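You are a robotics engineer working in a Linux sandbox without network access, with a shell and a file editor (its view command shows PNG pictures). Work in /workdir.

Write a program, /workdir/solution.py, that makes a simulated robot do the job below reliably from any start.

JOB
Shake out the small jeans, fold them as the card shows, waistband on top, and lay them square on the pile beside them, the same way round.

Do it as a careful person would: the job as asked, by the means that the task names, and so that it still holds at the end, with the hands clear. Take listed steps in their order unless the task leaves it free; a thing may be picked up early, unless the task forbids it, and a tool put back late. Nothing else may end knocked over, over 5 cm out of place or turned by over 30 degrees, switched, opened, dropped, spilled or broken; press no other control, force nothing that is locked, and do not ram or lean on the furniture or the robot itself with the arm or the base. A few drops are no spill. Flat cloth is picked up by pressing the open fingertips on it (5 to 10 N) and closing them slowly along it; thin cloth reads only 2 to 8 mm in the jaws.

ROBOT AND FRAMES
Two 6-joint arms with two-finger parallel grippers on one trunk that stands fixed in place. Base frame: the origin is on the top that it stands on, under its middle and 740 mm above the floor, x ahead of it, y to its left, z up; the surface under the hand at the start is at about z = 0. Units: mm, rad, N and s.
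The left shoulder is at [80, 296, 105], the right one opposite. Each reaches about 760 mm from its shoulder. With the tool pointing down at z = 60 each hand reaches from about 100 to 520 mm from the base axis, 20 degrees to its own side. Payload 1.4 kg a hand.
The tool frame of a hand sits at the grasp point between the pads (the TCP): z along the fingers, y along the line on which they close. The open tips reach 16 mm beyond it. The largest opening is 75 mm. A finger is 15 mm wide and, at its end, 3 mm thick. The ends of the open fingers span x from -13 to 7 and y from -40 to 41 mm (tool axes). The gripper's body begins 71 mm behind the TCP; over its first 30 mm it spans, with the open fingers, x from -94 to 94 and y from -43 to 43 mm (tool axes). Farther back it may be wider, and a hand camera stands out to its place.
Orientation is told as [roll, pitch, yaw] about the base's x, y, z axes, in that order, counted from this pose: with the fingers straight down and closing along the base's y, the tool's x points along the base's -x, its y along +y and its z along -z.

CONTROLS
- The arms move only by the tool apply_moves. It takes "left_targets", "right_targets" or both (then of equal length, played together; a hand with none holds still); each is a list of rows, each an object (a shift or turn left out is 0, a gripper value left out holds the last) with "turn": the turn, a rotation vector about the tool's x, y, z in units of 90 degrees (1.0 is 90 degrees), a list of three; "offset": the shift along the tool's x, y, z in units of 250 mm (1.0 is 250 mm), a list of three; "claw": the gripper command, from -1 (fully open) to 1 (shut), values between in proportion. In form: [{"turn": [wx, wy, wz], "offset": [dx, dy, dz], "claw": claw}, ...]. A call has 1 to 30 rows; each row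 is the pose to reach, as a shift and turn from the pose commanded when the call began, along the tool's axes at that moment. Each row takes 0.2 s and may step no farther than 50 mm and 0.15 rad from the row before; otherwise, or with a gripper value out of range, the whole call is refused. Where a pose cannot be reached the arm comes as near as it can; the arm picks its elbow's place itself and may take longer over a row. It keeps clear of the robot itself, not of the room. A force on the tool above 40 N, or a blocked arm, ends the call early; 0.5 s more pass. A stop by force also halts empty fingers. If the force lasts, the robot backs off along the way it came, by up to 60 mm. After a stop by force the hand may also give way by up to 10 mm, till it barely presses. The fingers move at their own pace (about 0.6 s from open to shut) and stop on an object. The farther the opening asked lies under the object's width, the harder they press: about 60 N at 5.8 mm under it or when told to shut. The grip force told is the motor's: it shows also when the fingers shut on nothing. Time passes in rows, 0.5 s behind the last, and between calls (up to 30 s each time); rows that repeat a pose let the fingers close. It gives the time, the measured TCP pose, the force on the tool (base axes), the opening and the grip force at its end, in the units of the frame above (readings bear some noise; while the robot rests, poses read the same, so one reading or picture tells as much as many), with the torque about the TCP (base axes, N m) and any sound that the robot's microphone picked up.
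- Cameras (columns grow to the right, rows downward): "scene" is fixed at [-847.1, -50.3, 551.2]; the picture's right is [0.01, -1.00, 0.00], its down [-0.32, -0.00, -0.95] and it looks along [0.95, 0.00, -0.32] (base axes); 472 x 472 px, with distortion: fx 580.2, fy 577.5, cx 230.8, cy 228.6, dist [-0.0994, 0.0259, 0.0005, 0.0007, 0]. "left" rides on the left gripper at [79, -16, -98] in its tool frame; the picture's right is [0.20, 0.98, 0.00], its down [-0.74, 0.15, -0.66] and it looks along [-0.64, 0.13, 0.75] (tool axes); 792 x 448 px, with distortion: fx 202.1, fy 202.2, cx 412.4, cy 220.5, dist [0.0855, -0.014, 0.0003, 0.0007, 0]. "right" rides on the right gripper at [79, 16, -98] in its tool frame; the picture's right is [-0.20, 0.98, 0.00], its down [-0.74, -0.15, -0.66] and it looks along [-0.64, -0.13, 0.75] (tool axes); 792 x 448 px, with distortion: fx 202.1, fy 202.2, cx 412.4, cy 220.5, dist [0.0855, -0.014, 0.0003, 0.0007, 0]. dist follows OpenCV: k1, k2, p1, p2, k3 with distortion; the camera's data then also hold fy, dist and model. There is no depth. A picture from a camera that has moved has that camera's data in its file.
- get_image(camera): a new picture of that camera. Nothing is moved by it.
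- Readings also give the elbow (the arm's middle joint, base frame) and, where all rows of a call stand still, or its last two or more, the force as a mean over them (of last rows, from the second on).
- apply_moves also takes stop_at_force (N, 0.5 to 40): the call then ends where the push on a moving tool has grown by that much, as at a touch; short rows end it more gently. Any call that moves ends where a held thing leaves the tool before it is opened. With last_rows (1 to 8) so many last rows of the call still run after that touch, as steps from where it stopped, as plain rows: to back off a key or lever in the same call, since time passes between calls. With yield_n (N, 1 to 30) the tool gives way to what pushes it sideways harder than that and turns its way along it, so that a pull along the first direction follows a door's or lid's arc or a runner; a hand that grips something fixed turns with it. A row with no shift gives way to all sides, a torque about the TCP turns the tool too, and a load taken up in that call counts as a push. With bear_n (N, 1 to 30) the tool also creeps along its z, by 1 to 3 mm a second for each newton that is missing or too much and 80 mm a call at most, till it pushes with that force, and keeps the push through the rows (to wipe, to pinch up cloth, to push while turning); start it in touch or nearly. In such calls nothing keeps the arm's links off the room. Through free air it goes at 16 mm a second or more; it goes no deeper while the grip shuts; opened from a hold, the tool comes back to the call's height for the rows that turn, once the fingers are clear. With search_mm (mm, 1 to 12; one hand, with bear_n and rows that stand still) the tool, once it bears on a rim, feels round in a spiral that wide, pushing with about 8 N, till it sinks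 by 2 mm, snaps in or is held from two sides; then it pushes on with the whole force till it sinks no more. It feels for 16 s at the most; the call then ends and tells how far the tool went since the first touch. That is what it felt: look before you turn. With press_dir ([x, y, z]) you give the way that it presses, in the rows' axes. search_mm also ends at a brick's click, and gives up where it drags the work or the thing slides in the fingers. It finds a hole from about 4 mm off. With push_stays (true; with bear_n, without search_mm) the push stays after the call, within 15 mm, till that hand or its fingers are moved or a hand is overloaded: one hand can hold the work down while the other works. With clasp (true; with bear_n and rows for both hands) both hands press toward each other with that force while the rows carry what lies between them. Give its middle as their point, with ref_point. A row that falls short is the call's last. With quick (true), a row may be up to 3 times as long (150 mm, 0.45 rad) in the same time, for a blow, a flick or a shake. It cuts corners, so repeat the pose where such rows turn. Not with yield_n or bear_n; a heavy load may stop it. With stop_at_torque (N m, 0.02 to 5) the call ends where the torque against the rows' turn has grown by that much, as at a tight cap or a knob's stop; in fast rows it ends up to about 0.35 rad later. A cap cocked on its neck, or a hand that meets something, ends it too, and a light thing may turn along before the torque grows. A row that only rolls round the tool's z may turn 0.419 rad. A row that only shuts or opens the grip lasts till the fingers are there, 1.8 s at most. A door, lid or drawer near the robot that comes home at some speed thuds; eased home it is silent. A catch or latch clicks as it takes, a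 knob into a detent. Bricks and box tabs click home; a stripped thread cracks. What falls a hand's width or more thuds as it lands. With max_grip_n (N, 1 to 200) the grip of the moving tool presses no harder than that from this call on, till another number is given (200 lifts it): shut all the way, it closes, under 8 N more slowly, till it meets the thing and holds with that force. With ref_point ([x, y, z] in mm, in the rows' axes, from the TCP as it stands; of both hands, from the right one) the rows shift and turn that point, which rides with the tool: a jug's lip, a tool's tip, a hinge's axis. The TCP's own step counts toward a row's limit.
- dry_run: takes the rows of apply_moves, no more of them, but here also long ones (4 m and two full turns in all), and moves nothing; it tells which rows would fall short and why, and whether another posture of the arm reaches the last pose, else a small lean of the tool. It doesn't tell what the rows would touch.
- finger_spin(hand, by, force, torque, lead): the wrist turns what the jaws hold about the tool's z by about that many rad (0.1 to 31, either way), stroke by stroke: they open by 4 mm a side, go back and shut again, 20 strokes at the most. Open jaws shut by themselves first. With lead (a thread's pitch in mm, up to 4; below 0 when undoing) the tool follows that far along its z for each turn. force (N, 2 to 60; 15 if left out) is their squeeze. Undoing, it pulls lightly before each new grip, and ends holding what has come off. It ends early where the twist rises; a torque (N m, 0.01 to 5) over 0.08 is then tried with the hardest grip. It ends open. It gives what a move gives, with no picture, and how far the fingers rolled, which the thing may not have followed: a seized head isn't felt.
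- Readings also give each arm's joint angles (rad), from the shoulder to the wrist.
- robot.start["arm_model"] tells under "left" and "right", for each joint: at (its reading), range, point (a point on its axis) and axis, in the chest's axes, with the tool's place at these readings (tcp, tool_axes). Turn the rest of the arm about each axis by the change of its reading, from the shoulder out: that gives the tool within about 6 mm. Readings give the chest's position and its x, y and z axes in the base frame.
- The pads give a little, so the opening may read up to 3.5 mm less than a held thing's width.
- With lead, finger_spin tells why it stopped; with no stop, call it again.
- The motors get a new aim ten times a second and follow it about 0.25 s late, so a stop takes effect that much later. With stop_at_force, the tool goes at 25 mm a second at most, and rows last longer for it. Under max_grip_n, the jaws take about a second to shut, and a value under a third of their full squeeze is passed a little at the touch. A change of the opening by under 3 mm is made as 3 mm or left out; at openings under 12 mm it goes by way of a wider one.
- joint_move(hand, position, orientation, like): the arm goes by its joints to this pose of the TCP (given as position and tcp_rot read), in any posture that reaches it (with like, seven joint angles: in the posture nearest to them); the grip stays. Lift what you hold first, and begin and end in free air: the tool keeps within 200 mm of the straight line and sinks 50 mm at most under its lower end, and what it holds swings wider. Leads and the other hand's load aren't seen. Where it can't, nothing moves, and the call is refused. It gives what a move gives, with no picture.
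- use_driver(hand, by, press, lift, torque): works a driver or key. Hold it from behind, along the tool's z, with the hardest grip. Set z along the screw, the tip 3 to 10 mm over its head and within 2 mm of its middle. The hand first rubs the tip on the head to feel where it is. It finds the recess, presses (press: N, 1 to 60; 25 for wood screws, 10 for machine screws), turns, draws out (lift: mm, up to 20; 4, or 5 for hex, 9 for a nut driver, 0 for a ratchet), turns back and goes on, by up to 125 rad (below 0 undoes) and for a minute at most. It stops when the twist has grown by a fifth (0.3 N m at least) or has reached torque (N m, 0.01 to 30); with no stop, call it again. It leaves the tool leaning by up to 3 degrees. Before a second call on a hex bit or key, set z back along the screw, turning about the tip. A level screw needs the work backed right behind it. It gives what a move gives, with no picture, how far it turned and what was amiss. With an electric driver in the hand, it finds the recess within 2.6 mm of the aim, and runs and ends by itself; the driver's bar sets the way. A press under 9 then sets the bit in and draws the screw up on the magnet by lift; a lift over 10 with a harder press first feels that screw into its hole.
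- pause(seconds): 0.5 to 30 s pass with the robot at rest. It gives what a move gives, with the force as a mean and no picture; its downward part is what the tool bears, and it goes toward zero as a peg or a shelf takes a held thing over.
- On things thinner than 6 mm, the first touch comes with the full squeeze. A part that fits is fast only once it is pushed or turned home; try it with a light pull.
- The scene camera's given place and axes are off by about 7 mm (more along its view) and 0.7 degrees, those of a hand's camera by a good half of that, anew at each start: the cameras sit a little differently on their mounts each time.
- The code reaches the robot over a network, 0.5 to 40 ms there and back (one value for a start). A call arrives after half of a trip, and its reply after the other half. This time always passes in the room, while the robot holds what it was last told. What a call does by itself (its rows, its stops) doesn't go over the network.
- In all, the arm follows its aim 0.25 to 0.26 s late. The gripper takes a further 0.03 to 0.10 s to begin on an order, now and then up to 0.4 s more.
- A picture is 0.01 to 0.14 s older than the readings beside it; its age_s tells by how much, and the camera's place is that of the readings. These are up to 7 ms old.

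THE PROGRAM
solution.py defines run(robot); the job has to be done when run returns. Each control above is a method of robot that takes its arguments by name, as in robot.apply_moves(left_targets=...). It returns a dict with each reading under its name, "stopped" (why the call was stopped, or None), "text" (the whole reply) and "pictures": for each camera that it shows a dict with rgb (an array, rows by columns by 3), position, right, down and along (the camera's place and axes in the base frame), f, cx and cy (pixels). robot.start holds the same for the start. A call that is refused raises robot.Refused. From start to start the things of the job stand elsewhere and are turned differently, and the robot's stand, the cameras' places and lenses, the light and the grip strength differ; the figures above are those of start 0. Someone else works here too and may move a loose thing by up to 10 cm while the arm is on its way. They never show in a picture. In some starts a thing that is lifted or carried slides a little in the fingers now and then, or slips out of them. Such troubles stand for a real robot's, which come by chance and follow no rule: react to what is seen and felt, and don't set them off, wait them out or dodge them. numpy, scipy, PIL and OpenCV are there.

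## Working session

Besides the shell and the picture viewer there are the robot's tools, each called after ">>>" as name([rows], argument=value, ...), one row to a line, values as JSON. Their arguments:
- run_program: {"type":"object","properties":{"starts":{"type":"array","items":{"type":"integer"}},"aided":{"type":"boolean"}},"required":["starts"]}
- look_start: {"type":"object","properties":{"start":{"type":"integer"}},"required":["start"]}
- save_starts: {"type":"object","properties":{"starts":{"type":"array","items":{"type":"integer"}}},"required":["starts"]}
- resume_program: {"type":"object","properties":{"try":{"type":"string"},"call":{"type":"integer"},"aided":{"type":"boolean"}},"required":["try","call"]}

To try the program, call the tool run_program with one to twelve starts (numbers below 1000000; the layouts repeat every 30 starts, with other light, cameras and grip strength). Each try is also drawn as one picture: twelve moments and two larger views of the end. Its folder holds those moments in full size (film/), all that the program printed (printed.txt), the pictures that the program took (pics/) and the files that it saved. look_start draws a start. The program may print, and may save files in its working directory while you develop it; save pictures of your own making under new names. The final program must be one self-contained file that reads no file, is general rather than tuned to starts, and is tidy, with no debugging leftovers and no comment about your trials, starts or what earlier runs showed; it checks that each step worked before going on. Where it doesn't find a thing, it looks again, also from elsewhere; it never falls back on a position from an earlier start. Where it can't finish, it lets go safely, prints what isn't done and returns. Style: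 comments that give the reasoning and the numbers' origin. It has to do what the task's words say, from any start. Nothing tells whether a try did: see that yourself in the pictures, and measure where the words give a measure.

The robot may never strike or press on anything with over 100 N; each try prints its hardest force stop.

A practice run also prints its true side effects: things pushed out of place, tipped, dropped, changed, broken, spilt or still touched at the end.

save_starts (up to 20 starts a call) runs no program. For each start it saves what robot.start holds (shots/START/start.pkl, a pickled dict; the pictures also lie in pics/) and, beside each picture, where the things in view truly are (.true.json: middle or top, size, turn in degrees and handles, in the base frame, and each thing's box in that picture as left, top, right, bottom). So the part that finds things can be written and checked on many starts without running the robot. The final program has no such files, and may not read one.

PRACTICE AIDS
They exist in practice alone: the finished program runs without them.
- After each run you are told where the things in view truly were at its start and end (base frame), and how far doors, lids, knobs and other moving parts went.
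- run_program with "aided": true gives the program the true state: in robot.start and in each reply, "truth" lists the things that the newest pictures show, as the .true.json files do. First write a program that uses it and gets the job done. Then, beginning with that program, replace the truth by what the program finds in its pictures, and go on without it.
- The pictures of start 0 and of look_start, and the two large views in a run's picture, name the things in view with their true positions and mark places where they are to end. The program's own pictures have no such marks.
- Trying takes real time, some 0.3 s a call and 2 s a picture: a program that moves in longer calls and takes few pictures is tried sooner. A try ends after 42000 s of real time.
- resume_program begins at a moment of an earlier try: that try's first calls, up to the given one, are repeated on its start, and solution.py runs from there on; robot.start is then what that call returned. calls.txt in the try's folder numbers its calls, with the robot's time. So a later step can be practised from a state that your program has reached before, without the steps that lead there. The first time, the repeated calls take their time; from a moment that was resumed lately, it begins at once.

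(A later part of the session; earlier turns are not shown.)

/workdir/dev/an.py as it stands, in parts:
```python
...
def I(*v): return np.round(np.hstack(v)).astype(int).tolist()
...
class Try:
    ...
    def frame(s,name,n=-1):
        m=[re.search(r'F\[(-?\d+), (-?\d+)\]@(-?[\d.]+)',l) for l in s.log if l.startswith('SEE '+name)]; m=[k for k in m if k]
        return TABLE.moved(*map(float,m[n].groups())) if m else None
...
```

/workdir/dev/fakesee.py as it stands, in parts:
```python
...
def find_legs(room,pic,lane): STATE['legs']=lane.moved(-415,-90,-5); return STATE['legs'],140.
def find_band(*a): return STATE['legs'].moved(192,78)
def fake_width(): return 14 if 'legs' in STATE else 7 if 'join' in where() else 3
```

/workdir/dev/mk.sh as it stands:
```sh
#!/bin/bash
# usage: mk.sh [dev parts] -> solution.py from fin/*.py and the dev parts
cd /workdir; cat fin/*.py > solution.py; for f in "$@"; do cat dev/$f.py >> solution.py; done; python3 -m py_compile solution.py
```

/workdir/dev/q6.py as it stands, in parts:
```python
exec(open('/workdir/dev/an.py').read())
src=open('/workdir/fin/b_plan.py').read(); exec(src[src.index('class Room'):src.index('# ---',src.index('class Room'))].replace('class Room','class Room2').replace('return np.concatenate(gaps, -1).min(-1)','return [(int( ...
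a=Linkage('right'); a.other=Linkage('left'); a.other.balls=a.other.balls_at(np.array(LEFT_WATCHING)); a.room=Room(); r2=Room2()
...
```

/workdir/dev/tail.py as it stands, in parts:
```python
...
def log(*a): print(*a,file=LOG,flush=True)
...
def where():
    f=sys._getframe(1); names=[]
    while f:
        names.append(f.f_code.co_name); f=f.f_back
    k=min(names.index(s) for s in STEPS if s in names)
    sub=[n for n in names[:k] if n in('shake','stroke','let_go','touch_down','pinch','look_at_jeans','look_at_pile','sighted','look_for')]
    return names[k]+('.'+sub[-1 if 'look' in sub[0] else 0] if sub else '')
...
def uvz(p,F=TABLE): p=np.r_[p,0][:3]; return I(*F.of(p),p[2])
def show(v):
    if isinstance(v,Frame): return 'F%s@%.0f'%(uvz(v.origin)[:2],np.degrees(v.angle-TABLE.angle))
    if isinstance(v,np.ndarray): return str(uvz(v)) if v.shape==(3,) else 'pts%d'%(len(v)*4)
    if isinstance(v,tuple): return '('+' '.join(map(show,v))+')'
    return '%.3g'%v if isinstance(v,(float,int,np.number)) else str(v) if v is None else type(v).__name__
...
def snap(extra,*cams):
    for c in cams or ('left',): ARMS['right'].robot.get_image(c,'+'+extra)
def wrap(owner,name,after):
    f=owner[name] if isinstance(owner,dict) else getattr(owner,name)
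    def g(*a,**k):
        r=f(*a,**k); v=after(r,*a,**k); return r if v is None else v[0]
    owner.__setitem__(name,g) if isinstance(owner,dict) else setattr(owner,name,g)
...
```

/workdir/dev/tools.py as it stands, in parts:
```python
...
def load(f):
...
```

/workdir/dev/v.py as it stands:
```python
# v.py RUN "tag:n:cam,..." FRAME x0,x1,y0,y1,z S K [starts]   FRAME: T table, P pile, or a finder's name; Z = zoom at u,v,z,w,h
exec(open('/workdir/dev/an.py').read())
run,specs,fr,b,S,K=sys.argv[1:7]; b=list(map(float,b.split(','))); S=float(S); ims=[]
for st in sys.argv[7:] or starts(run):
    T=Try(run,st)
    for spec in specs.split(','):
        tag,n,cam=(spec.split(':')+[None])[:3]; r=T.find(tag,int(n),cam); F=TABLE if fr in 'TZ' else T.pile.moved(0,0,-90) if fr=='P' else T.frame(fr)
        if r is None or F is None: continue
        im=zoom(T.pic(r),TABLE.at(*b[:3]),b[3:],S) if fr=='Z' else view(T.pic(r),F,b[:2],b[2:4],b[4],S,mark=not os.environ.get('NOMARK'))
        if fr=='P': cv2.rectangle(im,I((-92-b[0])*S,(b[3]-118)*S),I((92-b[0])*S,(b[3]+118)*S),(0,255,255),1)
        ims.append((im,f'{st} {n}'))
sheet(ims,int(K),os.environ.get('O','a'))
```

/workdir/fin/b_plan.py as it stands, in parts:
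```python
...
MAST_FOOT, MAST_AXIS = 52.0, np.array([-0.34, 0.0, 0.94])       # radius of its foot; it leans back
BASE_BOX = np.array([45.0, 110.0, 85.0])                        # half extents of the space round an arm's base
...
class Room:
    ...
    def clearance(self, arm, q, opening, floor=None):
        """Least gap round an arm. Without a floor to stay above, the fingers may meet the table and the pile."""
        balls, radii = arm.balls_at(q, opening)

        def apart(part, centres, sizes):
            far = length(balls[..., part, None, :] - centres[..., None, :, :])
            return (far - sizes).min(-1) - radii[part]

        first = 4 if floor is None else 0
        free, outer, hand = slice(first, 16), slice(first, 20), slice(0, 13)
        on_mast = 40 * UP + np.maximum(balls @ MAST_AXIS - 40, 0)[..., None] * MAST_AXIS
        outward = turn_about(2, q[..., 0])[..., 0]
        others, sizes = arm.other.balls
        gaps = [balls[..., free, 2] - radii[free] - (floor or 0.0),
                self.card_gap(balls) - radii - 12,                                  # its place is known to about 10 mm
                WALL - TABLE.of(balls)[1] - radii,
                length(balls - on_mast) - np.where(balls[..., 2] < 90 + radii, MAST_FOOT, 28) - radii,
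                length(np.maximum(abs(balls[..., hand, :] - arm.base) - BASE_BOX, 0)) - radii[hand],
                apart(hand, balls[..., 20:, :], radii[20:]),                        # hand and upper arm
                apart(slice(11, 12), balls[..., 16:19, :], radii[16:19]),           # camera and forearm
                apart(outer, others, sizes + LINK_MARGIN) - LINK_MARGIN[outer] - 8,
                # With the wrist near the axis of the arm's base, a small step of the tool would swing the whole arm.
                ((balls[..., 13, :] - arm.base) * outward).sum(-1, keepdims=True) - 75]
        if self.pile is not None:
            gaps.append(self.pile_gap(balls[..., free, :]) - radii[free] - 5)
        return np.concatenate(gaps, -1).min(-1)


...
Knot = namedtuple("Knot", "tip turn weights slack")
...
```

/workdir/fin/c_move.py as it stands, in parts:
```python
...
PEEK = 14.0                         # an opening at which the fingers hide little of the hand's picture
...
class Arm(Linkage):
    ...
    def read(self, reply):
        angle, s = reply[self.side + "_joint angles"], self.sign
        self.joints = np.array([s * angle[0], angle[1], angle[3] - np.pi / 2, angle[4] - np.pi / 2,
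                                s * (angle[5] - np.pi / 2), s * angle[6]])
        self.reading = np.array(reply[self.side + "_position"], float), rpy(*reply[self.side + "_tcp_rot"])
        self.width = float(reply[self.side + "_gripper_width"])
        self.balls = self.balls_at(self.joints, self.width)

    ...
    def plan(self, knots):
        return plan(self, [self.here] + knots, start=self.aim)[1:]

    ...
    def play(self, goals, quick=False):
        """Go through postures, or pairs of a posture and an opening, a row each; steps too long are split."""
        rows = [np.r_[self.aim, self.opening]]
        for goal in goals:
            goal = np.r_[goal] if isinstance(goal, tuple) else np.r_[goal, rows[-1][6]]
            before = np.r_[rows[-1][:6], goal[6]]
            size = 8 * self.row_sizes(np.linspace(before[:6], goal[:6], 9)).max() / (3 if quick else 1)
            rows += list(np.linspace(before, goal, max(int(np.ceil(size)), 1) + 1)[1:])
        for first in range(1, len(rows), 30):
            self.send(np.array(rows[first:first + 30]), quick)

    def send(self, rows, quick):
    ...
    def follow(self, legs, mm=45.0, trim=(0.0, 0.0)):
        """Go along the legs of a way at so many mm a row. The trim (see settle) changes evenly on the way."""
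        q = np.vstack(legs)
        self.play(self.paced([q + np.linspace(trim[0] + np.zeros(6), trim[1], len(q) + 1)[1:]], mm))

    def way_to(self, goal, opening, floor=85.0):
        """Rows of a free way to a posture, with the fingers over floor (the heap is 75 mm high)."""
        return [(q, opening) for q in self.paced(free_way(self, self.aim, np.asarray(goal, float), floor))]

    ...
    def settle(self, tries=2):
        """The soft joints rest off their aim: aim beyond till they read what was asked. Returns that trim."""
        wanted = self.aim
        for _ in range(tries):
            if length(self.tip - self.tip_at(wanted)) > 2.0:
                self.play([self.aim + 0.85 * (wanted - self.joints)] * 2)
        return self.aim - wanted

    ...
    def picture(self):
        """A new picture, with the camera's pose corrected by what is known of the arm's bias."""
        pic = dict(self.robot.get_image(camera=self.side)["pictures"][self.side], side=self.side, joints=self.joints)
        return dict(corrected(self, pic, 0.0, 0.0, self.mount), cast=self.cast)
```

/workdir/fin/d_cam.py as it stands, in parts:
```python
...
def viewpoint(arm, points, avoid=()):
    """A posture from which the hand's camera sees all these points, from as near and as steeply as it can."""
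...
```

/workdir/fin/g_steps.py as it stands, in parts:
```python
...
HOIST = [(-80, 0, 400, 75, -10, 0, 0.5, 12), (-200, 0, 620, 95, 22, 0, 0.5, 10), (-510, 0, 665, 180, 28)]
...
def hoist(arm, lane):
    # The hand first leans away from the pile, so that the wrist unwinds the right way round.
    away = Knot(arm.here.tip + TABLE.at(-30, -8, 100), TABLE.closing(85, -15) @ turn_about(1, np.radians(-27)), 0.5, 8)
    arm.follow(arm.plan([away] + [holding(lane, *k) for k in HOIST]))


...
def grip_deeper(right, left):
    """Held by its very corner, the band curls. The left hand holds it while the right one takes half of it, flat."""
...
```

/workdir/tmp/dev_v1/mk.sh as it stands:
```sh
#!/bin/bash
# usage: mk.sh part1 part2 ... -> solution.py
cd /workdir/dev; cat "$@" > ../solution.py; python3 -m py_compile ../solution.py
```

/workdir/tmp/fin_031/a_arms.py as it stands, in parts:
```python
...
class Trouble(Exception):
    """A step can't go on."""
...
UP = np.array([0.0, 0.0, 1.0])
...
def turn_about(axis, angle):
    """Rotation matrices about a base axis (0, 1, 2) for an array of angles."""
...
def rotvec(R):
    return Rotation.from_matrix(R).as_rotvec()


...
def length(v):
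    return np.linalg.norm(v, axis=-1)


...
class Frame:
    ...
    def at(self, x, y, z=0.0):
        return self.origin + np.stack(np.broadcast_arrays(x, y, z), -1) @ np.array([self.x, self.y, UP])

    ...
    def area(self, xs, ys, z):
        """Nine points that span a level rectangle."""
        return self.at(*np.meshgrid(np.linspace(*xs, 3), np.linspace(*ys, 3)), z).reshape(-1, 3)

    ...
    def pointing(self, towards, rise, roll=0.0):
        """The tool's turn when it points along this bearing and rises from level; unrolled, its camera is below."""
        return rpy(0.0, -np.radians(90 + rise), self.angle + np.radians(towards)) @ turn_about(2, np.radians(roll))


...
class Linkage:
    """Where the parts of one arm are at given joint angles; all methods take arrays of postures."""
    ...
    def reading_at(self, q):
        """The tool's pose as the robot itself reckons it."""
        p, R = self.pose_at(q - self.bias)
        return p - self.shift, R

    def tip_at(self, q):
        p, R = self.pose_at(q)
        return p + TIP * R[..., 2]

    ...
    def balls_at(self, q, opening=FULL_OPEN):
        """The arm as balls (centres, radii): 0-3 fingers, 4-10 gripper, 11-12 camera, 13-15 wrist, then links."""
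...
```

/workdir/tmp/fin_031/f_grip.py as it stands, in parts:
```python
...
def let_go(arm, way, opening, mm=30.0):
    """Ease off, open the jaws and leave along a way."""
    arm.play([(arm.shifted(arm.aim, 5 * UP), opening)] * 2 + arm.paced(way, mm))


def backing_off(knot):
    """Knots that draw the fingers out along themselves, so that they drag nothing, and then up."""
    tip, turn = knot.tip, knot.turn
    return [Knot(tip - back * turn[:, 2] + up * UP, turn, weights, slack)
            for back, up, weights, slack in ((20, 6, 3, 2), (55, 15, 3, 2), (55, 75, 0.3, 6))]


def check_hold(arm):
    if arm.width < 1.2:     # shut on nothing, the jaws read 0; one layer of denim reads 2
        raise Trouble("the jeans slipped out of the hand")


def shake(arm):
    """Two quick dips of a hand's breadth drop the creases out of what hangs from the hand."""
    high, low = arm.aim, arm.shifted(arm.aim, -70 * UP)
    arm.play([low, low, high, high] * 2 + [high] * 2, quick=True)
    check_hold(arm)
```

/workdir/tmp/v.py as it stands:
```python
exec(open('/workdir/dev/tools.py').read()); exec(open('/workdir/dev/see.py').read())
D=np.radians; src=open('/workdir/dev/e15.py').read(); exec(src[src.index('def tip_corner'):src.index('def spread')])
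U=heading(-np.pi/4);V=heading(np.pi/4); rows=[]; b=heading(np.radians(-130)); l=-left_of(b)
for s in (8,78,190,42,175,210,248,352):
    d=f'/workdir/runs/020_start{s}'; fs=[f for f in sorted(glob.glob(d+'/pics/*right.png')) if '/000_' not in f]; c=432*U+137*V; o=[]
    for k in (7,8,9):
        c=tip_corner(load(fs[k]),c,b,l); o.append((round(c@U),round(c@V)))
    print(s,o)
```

View /workdir/tmp/a.png

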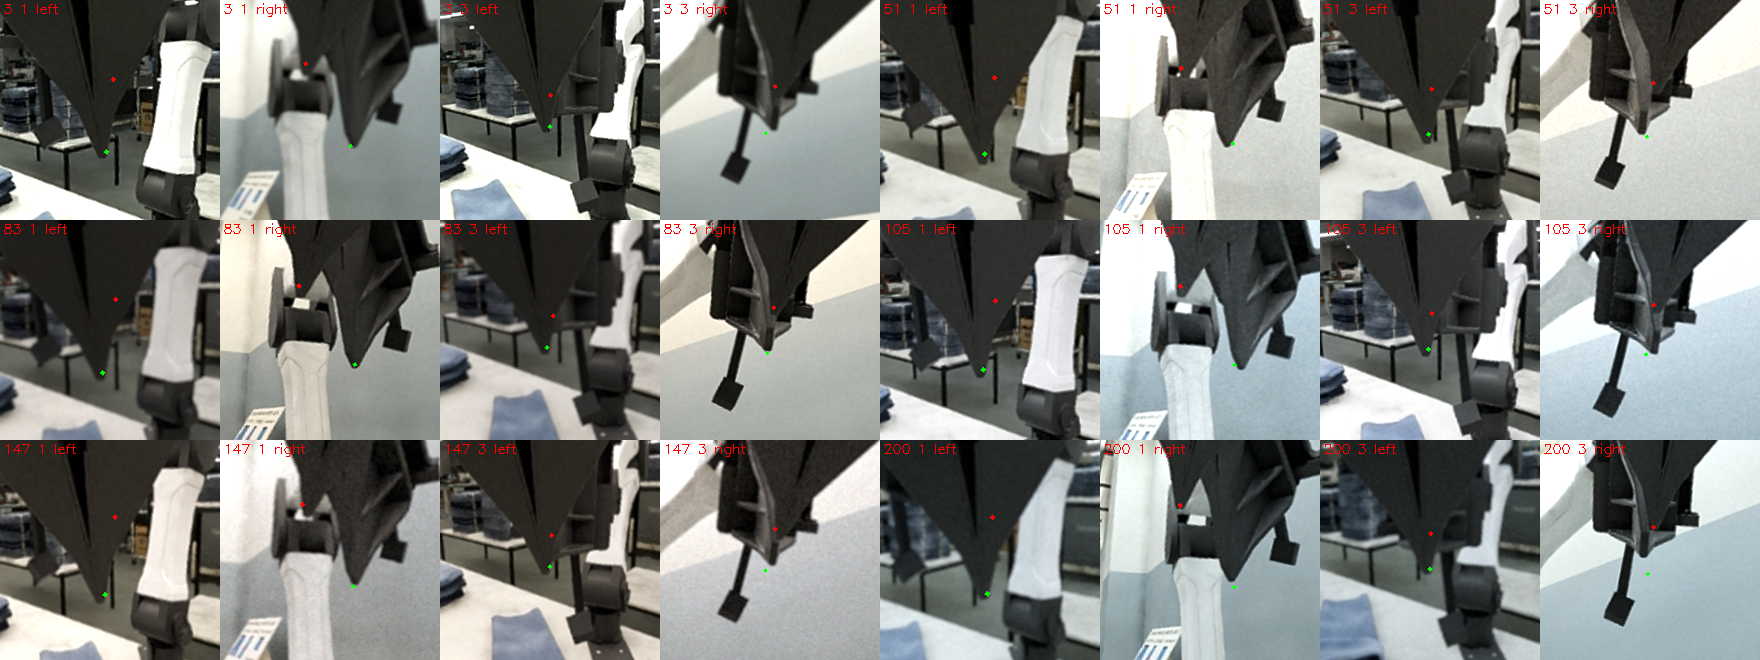

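```bash
cd /workdir; cat > dev/y6.py <<'E'
exec(open('/workdir/dev/an.py').read())
rows=sum([pickle.load(open(f,'rb')) for f in glob.glob('/workdir/runs/032_*/dry.pkl')],[]); A=Linkage('right'); out=[]
def gaps(q):
    b,rad=A.balls_at(q,12.); on=40*UP+np.maximum(b@MAST_AXIS-40,0)[...,None]*MAST_AXIS; return b,length(b-on)-np.where(b[...,2]<90+rad,52,28)-rad
for q,t in rows:
    m=re.search(r"\(row (\d+): the arm would meet the robot's body",t)
    if m:
        i=int(m.group(1))-1
        if i<1: continue
        b,g=gaps((q[i]+q[i-1])/2); k=g.argmin(); out.append((round(g[k]),k,I(b[k]),I(A.tip_at(q[i])),I(np.degrees(q[i,5]))))
out.sort(reverse=True); print(len(out),[o[0] for o in out])
for o in out[:16]: print(*o)
E
python3 dev/y6.py
```

```text
60 [106, 89, 76, 73, 36, 36, 26, 22, 21, 10, 10, 10, 10, 6, 6, 5, 4, 4, 4, 4, 3, 3, 2, 2, 1, 0, -1, -1, -1, -3, -3, -3, -4, -4, -6, -6, -6, -6, -6, -7, -7, -7, -8, -8, -8, -8, -9, -10, -10, -10, -12, -12, -12, -13, -13, -14, -15, -15, -17, -18]
106 2 [138, -103, 52] [120, -110, 10] [-14]
89 0 [88, -12, 158] [86, -9, 150] [3]
76 2 [23, -12, 324] [19, 24, 300] [11]
73 0 [90, -92, 19] [79, -93, 10] [69]
36 14 [10, -81, 205] [-95, -210, 85] [50]
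36 8 [63, -85, 122] [47, -118, 10] [18]
26 2 [92, -5, 54] [87, -5, 10] [13]
22 0 [76, 15, 59] [71, 11, 50] [14]
21 0 [-39, 0, 310] [-47, -1, 300] [51]
10 2 [75, -16, 51] [55, -3, 10] [77]
10 1 [66, 10, 52] [54, 20, 50] [82]
10 1 [65, -18, 50] [55, -8, 50] [84]
10 0 [2, -10, 160] [-8, -14, 150] [61]
6 11 [-66, -54, 255] [2, 19, 150] [72]
6 0 [46, 14, 95] [38, 10, 85] [36]
5 0 [58, 15, 58] [54, 9, 50] [25]
```

```bash
cd /workdir; cat >> dev/y6.py <<'E'
print('---'); OK=[]
for q,t in rows:
    m=re.search(r"\(row (\d+)",t); n=int(m.group(1))-1 if m else 30
    if n: OK.append(q[:n])
    if m and n and "robot's body" in t:
        b,g=gaps(q[n]); rad=A.balls_at(q[n],12.)[1]; base=length(np.maximum(abs(b[:13]-A.base)-BASE_BOX,0))-rad[:13]
        if g.min()>12: print(I(g.min(),g.argmin()),'base',I(base.min(),base.argmin()),I(np.degrees(q[n])),I(b[0]),I(b[6]),I(b[11]))
OK=np.vstack(OK); b,g=gaps(OK); print(I(g.min(0)))
# free places of the low balls behind the bases
P=b[:,:8].reshape(-1,3); P=P[P[:,2]<135]
for x in range(-160,21,20): print('%4d'%x,' '.join('%3s'%(lambda z:int(z.min()) if len(z) else '.')(P[(abs(P[:,0]-x)<10)&(abs(P[:,1]-y)<10),2]) for y in range(-240,1,20)))
E
python3 dev/y6.py | sed -n '/---/,$p'
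```

```text
---
[18, 2] base [56, 11] [77, 2, 36, -56, -10, 13] [82, -1, 18] [110, 34, 108] [48, -114, 104]
[68, 0] base [-18, 9] [45, -43, 81, -69, -33, 69] [84, -92, 19] [155, -147, 63] [9, -151, 129]
[100, 2] base [25, 11] [52, 7, 37, -34, -26, -14] [118, -104, 19] [173, -54, 86] [122, -200, 129]
[82, 0] base [53, 11] [71, -36, 47, -64, -22, 3] [80, -12, 158] [96, -37, 254] [63, -157, 153]
[69, 2] base [163, 11] [90, -37, 28, -65, -11, 11] [13, 18, 306] [30, -34, 390] [9, -119, 255]
[34, 14] base [27, 9] [104, -17, 47, -21, -33, 50] [-96, -202, 90] [-34, -130, 122] [-89, -232, 233]
[13, 0] base [251, 11] [94, -29, 15, -44, -16, 51] [-47, -3, 310] [19, -23, 383] [-78, -143, 337]
[14, 0] base [103, 11] [74, 9, 21, -40, -20, 14] [68, 15, 59] [113, 57, 138] [50, -90, 159]
[32, 8] base [15, 11] [80, -17, 52, -44, -10, 18] [42, -113, 18] [76, -66, 100] [9, -210, 122]
[-11, -4, -13, 8, 10, 25, 2, 17, -14, 29, 27, -7, 43, 32, 3, 47, 100, 146, 161, 183, 173, 187, 200, 214, 194, 214]
-160   .   .   .   .   .   .   .   .   .   .   .   .   .
-140   .   .  50  58  58   .   .   .   .   .   .   .   .
-120   .   .  52  50  50  58   .   .   .   .   .   .   .
-100   .  12  16  16  50  50  91  94   .   .   .   .   .
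 -80   .  13  12  12  16  50  12  14  94   .   .   .   .
 -60   .  44  41  12  12  16  12  14  58  94   .   .   .
 -40 132 107  72  41  12  12  39  12  14  94   .   .   .
 -20   . 130  80  44  13  12  16  12  12  58   .   .   .
   0   .   . 119  59  41  12  16  39  12  18  58   .   .
  20   . 121 130  87  44  13  12  17  12  12  58  90   .
```

```bash
cd /workdir; sed -i 's/I(b\[0\]),I(b\[6\]),I(b\[11\]))/t[28:].replace("the arm would meet the robot","")[:190])/' dev/y6.py; python3 dev/y6.py | sed -n '/---/,$p' | head -10
```

```text
---
[18, 2] base [56, 11] [77, 2, 36, -56, -10, 13]  row 9, 11, 12, 13, 14, 15, 16, 17, 18, 19, 20, 21, 22, 23, 24, 25, 26, 27, 28, 29, 30 (row 9: 's body; short by 12.0 mm and 4.957 rad; another posture of the arm reaches the last pose)
[68, 0] base [-18, 9] [45, -43, 81, -69, -33, 69]  row 9, 10, 11, 12, 13, 14, 15, 16, 17, 18, 19, 20, 21, 22, 23, 24, 25, 26, 27, 28, 29, 30 (row 9: 's body; short by 9.0 mm and 0.052 rad; another posture of the arm reaches the last pose)
[100, 2] base [25, 11] [52, 7, 37, -34, -26, -14]  row 5, 14, 15, 16, 17, 18, 19, 20, 21, 22, 23, 24, 25, 26, 27, 28, 29, 30 (row 5: 's body; short by 8.0 mm and 4.468 rad; another posture of the arm reaches the last pose)
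[82, 0] base [53, 11] [71, -36, 47, -64, -22, 3]  row 9, 15, 16, 17, 18, 19, 20, 21, 22, 23, 24, 25, 26, 27, 28, 29 (row 9: 's body; short by 11.0 mm and 4.608 rad; another posture of the arm reaches the last pose)
[69, 2] base [163, 11] [90, -37, 28, -65, -11, 11]  row 13, 17, 18, 19, 20, 21, 22, 23, 24, 25, 26, 27, 28, 29, 30 (row 13: 's body; short by 13.0 mm and 4.939 rad; another posture of the arm reaches the last pose)
[34, 14] base [27, 9] [104, -17, 47, -21, -33, 50]  row 30 (row 30: 's body; short by 8.0 mm and 5.445 rad; another posture of the arm reaches the last pose)
[13, 0] base [251, 11] [94, -29, 15, -44, -16, 51]  row 17, 18, 19, 20, 21, 22, 23, 24, 25, 26, 27, 28, 29, 30 (row 17: 's body; short by 5.0 mm and 0.017 rad; another posture of the arm reaches the last pose)
[14, 0] base [103, 11] [74, 9, 21, -40, -20, 14]  row 10, 12, 13, 14, 15, 16, 17, 18, 19, 20, 21, 22, 23, 24, 25, 26, 27, 28, 29, 30 (row 10: 's body; short by 13.0 mm and 4.957 rad; another posture of the arm reaches the last pose)
[32, 8] base [15, 11] [80, -17, 52, -44, -10, 18]  row 12 (row 12: 's body; short by 7.0 mm and 4.869 rad; another posture of the arm reaches the last pose)
```

```bash
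cd /workdir; grep -h "^CAL right" runs/031_start*/log.txt | cut -c15-; grep -h "held thing\|left the" runs/03[01]_start*/log.txt | cut -c1-220
```

```text
 [-0.  -0.3 -0.4  3.2 -2.2  2. ] [12.  -7.8 -3.8]
 [-0.  -0.5 -0.3  0.1 -0.3  1. ] [-0.6 -1.7 -3.5]
 [ 0.  -0.5 -0.3 -1.   0.7  0.1] [-5.2  2.1 -1.7]
 [ 0.   0.2 -0.   2.3 -0.8 -1.2] [ 9.3 -1.2 -1.5]
 [-0.  -0.5 -0.2 -1.7 -1.8  1.2] [-8.  -6.2 -5.5]
 [-0.  -0.2 -0.2 -2.1  0.7  4.7] [-9.7 -1.5 -1.3]
 [-0.  -0.3 -0.5  0.5  0.4 -0.5] [ 0.2  1.6 -1.4]
 [ 0.  -0.3 -0.4  0.6  0.8 -2. ] [ 1.1  3.9 -4.1]
 [ 0.  -0.4 -0.4  4.   3.7 -0.4] [15.2 11.  -9.2]
 [-0.  -0.1  0.1 -3.1 -0.6  0.1] [-12.6  -1.9  -0.2]
 [ 0.   0.3 -0.1 -1.4 -3.4  3.3] [ -6.3 -12.5   3.3]
 [-0.  -0.4 -0.4  1.9 -2.7 -0.3] [ 6.4 -7.7 -5.7]
  move draw_out.shake r 10 t 153.0 cpu 0.0 wall 2044 tip [14, 155, 591] err [-2, 5, -74] F [1, 1, 1] w 0.0 stopped in row 6 (right hand): the held thing left the tool; the commanded pose is now the measured one
<run_path>.Trouble: the right arm was stopped (stopped in row 6 (right hand): the held thing left the tool; the commanded pose is now the measured one)
  move draw_out r 2 t 110.7 cpu 0.8 wall 1561 tip [28, 136, 694] err [-1, 9, -6] F [0, 1, -1] w 0.0 stopped in row 2 (right hand): the held thing left the tool; the commanded pose is now the measured one
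<run_path>.Trouble: the right arm was stopped (stopped in row 2 (right hand): the held thing left the tool; the commanded pose is now the measured one)
```

```bash
cd /workdir; for s in 32 134 153 305 352 200 210; do grep -h "lane_in\|^DRAG" runs/030_start$s/log.txt | cut -c1-32 | tr '\n' '|'; echo; done; python3 dev/v.py 030 "draw_out:-1,fold_waist_back+f:0,fold_waist_back+f:1,lay_on_pile.look_at_jeans:0" T -30,650,-120,300,6 0.66 4 32 153 352
```

```text
SEE lane_in F[526, 146]@-0|DRAG 0 F[103, 56]@1 142.31970520|DRAG 15 F[96, 56]@-0 134.2217563|
SEE lane_in F[526, 146]@-0|DRAG 15 F[135, 9]@14 190.0606519|DRAG 0 F[139, 58]@3 148.98178485|
SEE lane_in F[525, 110]@-4|DRAG 15 F[130, 32]@3 156.4219932|DRAG 0 F[112, 35]@-0 149.8779353|
SEE lane_in F[526, 146]@-0|DRAG 0 F[102, 49]@-6 143.3243398|DRAG 15 F[107, 53]@-6 134.547816|
SEE lane_in F[526, 144]@-1|DRAG 0 F[86, 82]@-9 128.76056080|DRAG 15 F[86, 55]@-5 145.6494170|

SEE lane_in F[504, 146]@-0|DRAG 15 F[102, 89]@-6 116.399332|DRAG 0 F[136, 41]@3 148.87787759|
```

View /workdir/tmp/a.png

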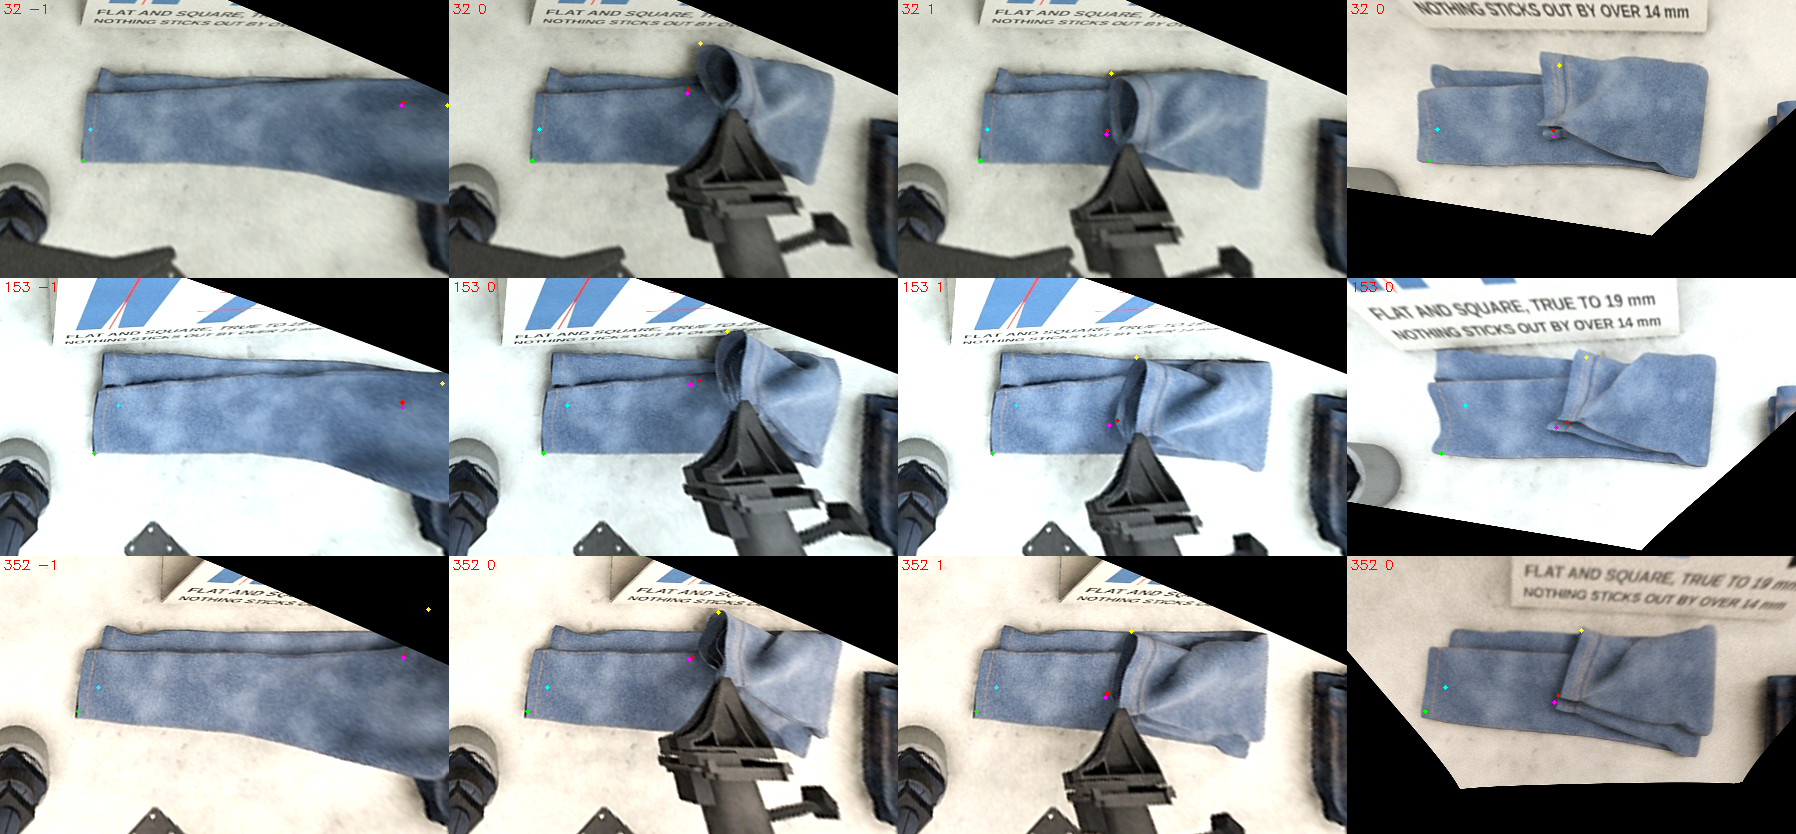

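```bash
cd /workdir; python3 - <<'E'
def sub(f,a,b,n=1):
    s=open(f).read(); assert s.count(a)>=1,(f,a); open(f,'w').write(s.replace(a,b) if n==0 else s.replace(a,b,n))
sub('fin/b_plan.py',"MAST_FOOT, 28) - radii,","MAST_FOOT, 28) - radii - 18,")
sub('fin/b_plan.py',"                length(balls - on_mast)","                # The robot judges by its readings, which may be 15 mm off the true place.\n                length(balls - on_mast)")
sub('fin/c_move.py',"""        for first in range(1, len(rows), 30):
            self.send(np.array(rows[first:first + 30]), quick)
""","""        rows = np.array(rows[1:])
        while len(rows):        # a call takes 30 rows, and its turns are ambiguous from half a turn on
            turned = length(rotvec(self.sent[1].T @ self.reading_at(rows[:30, :6])[1]))
            n = np.argmax(np.r_[turned > 2.7, True])
            self.send(rows[:n], quick)
            rows = rows[n:]
""")
sub('fin/f_grip.py',"((20, 6, 3, 2), (55, 15, 3, 2), (55, 75, 0.3, 6))","((20, 6, 3, 2), (65, 15, 3, 2), (65, 75, 0.3, 6))")
E
cat > dev/x6.py <<'E'
PIN=(13,18)[N//2%2]; PLAN=N%2; log('PAR pin',PIN,'deep',PLAN)
wrap(Arm,'squeeze',lambda r,a,w:(log('SQ',a.side,w,a.width,uvz(ARMS['left'].tip),uvz(ARMS['right'].tip)),snap('sq','left','right'))[3:] or None)
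wrap(Arm,'settle',lambda r,a,*_:snap('set','left','right','scene') if where()=='grip_deeper' else None)
wrap(G,'side_seam',lambda r,*a:log('SEE side_seam',show(r)))
if PLAN:
    OFF=turn_about(1,np.radians(-15))
    def flat(frame,x,y,z,towards=90,rise=0,roll=0,weights=(1,3,1),slack=3): return Knot(frame.at(x,y,z),frame.pointing(towards,rise,roll)@OFF,weights,slack)
    UPD=[(-80,0,400,90,-10,0,.5,12),(-200,0,600,90,0,0,.5,10),(-480,8,635,100,3)]
    DRAG=[(-400,0,585,97),(-310,0,545,93),(-200,0,470),(-80,0,375),(10,0,280,90,0,15),(35,0,215,90,0,20)]
    FOLD_BACK=[(490,92,160,90,0,10),(410,92,170,90,-5,-10),(325,92,145,90,-12,-40),(255,92,90,90,-22,-70),(222,92,50,90,-30,-85,3,1.5),(213,92,30,90,-32,-90,3,1.5)]
    def fold_waist_back(arm, legs, trim):
        way = arm.plan([flat(legs, *k) for k in FOLD_BACK])
        arm.follow(way[:-2], 32, (trim, 0.4 * trim))
        arm.follow(way[-2:], 25, (0.4 * trim, 0.3 * trim))
        check_hold(arm)
        let_go(arm, arm.plan(backing_off(arm.here)), 26)
else: flat,UPD=holding,HOIST
def draw_out(arm, lane):
    hoist(arm,lane)
    if PLAN:
        grip_deeper(arm,arm.other); arm.follow(arm.plan([flat(lane,*UPD[-1])]))
    for widest in (0, 150, 170):
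        shake(arm)
        way = arm.plan([flat(lane, *k) for k in DRAG])
        trim = arm.settle(1)
        arm.follow(way, 36, (trim, 0.5 * trim))
        check_hold(arm)
        legs, width = find_legs(arm.room, arm.other.picture(), lane); log('DRAG',show(legs),width)
        if width < widest:
            return legs, 0.5 * trim
        arm.follow(arm.plan([flat(lane, *k) for k in UPD]))
    raise Trouble("the legs would not lie on each other")
def after_run():
    a=ARMS['right']; p=a.room.pile; v=viewpoint(a,p.middle.area((-150,150),(-125,125),100)); a.play(a.way_to(v,PEEK,150.)); a.picture(); snap('side'); log('END',REC[-1]['truth'])
E
sed -i "s/7 if 'join' in where() else 3/7 if 'join' in where() or 'deeper' in where() else 3/" dev/fakesee.py; echo "def side_seam(pic,guess): return Frame(guess.origin,TABLE.angle+np.radians(155))" >> dev/fakesee.py
dev/mk.sh tail x6; C=170 dev/dry.sh 105 27 | grep -v "plan take\|plan spread"
```

```text
== 105
PAR pin 18 deep 1
  plan peel.pinch gap [10] tip [0, 0, 0, 0, 0, 0, 0, 1, 1] turn ['3/3/4', '0/0/0', '0/0/1', '1/0/1', '1/0/1', '17/30/35', '11/19/22', '7/15/16', '3/20/21']
  plan join_corners gap [44] tip [0, 0, 0] turn ['2/4/4', '1/2/2', '3/30/30']
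  plan join_corners gap [59] tip [0, 0, 0] turn ['4/8/7', '2/16/16', '1/9/9']
  plan hoist gap [50] tip [0, 0, 0, 0, 0] turn ['3/2/3', '8/9/12', '9/12/12', '0/1/0', '4/9/9']
  plan grip_deeper gap [75] tip [0, 0, 0] turn ['2/4/4', '6/8/10', '3/11/11']
  plan grip_deeper gap [34] tip [0, 0, 0] turn ['6/7/9', '0/2/2', '1/1/1']
SQ left 20 20.0 [96, 150, 266] [110, 130, 290]
SQ left 0 7.0 [78, 176, 262] [110, 130, 290]
  plan grip_deeper gap [69] tip [0, 0, 0] turn ['1/9/9', '0/3/3', '4/1/4']
SQ right 36 36.0 [78, 176, 262] [110, 130, 290]
SQ right 0 7.0 [78, 176, 262] [91, 157, 272]
SQ left 45 45.0 [78, 176, 262] [91, 157, 272]
  plan grip_deeper gap [14] tip [0, 1] turn ['1/1/1', '2/24/24']
  plan draw_out gap [58] tip [0, 0] turn ['2/3/4', '13/6/13']
  plan draw_out gap [33] tip [0, 0, 0, 0, 0, 0, 0] turn ['1/2/2', '7/6/9', '5/3/6', '3/0/3', '2/3/4', '7/4/7', '9/5/10']
DRAG F[103, 51]@-11 140.0
  plan draw_out gap [35] tip [0, 0, 0, 0] turn ['2/2/2', '3/4/4', '8/6/9', '5/8/9']
  plan draw_out gap [33] tip [0, 0, 0, 0, 0, 0, 0] turn ['2/2/2', '3/6/7', '3/4/4', '2/1/2', '3/4/5', '8/4/8', '10/5/11']
DRAG F[103, 51]@-11 140.0
  plan fold_waist_back gap [34] tip [0, 0, 0, 0, 0, 0, 0] turn ['2/2/1', '15/7/17', '12/2/12', '5/2/5', '3/3/2', '6/4/5', '5/4/5']
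  plan fold_waist_back gap [20] tip [0, 0, 0, 0] turn ['1/3/3', '1/4/4', '5/5/5', '5/4/4']
  plan lay_on_pile.pinch gap [14] tip [0, 0, 0, 0, 0, 0, 0, 0, 0, 0, 0, 0, 0, 0, 0, 0, 0] turn ['4/0/4', '0/0/0', '0/0/0', '1/0/1', '1/2/2', '3/3/3', '1/6/6', '10/1/10', 
END {'name': 'small jeans', 'centre': [214.0, -73.0, 19.0], 'corners': [[74.0, 43.0, 20.0], [195.0, -364.0, 10.0], [296.0, -338.0, 9.0], [281.0, 35.0, 30.0]], 'top_z': 74
  move after_run r 16 t 149.6 cpu 0.2 wall 17 tip [671, 26, 419] err [0, 0, 0] F [0, 0, 0] w 14.0 
cpu 16.6
== 27
PAR pin 13 deep 0
  plan peel.pinch gap [23] tip [0, 0, 0, 0, 0, 0, 0, 1, 1] turn ['3/3/4', '0/0/0', '0/0/0', '0/0/0', '1/0/1', '21/30/37', '13/22/25', '5/21/20', '6/26/26']
  plan join_corners gap [44] tip [0, 0, 0] turn ['2/4/4', '1/2/2', '3/30/30']
  plan join_corners gap [58] tip [0, 0, 0] turn ['4/8/7', '2/16/16', '1/9/9']
  plan hoist gap [49] tip [0, 0, 0, 0, 0] turn ['3/2/3', '8/10/12', '9/12/11', '1/1/1', '4/9/9']
  plan draw_out gap [59] tip [1, 0, 0, 0, 0, 0, 0] turn ['1/0/1', '4/6/7', '3/15/15', '2/7/7', '5/10/10', '5/2/6', '7/2/7']
DRAG F[103, 51]@-11 140.0
  plan draw_out gap [61] tip [0, 0, 0, 0] turn ['2/3/3', '15/11/18', '4/5/6', '4/9/9']
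  plan draw_out gap [59] tip [1, 0, 0, 0, 0, 0, 0] turn ['1/0/1', '4/6/7', '3/15/15', '2/7/7', '5/10/10', '5/2/6', '7/2/7']
DRAG F[103, 51]@-11 140.0
  plan fold_waist_back gap [18] tip [0, 0, 0, 0, 0, 0, 0, 0] turn ['2/1/2', '6/11/10', '7/5/7', '5/2/5', '6/3/6', '7/6/6', '3/4/4', '9/4/10']
  plan fold_waist_back gap [17] tip [0, 0, 0, 0] turn ['0/3/3', '2/6/6', '5/14/14', '7/15/14']
  plan lay_on_pile.pinch gap [13] tip [0, 0, 0, 0, 0, 0, 0, 0, 0, 0, 0, 0, 0, 0, 0, 0, 0] turn ['4/0/4', '0/0/0', '0/0/0', '1/0/1', '1/2/2', '3/3/3', '1/6/6', '10/1/10', 
END {'name': 'small jeans', 'centre': [196.0, -109.0, 19.0], 'corners': [[56.0, 7.0, 20.0], [179.0, -400.0, 10.0], [280.0, -374.0, 9.0], [263.0, 0.0, 30.0]], 'top_z': 74.
  move after_run r 16 t 132.2 cpu 0.2 wall 15 tip [671, 26, 419] err [0, 0, 0] F [0, 0, 1] w 14.0 
cpu 15
```

```bash
cd /workdir; sed -i 's/(-480,8,635,100,3)/(-470,5,620,100,3)/' dev/x6.py; dev/mk.sh tail x6
```

```text
(no output)
```

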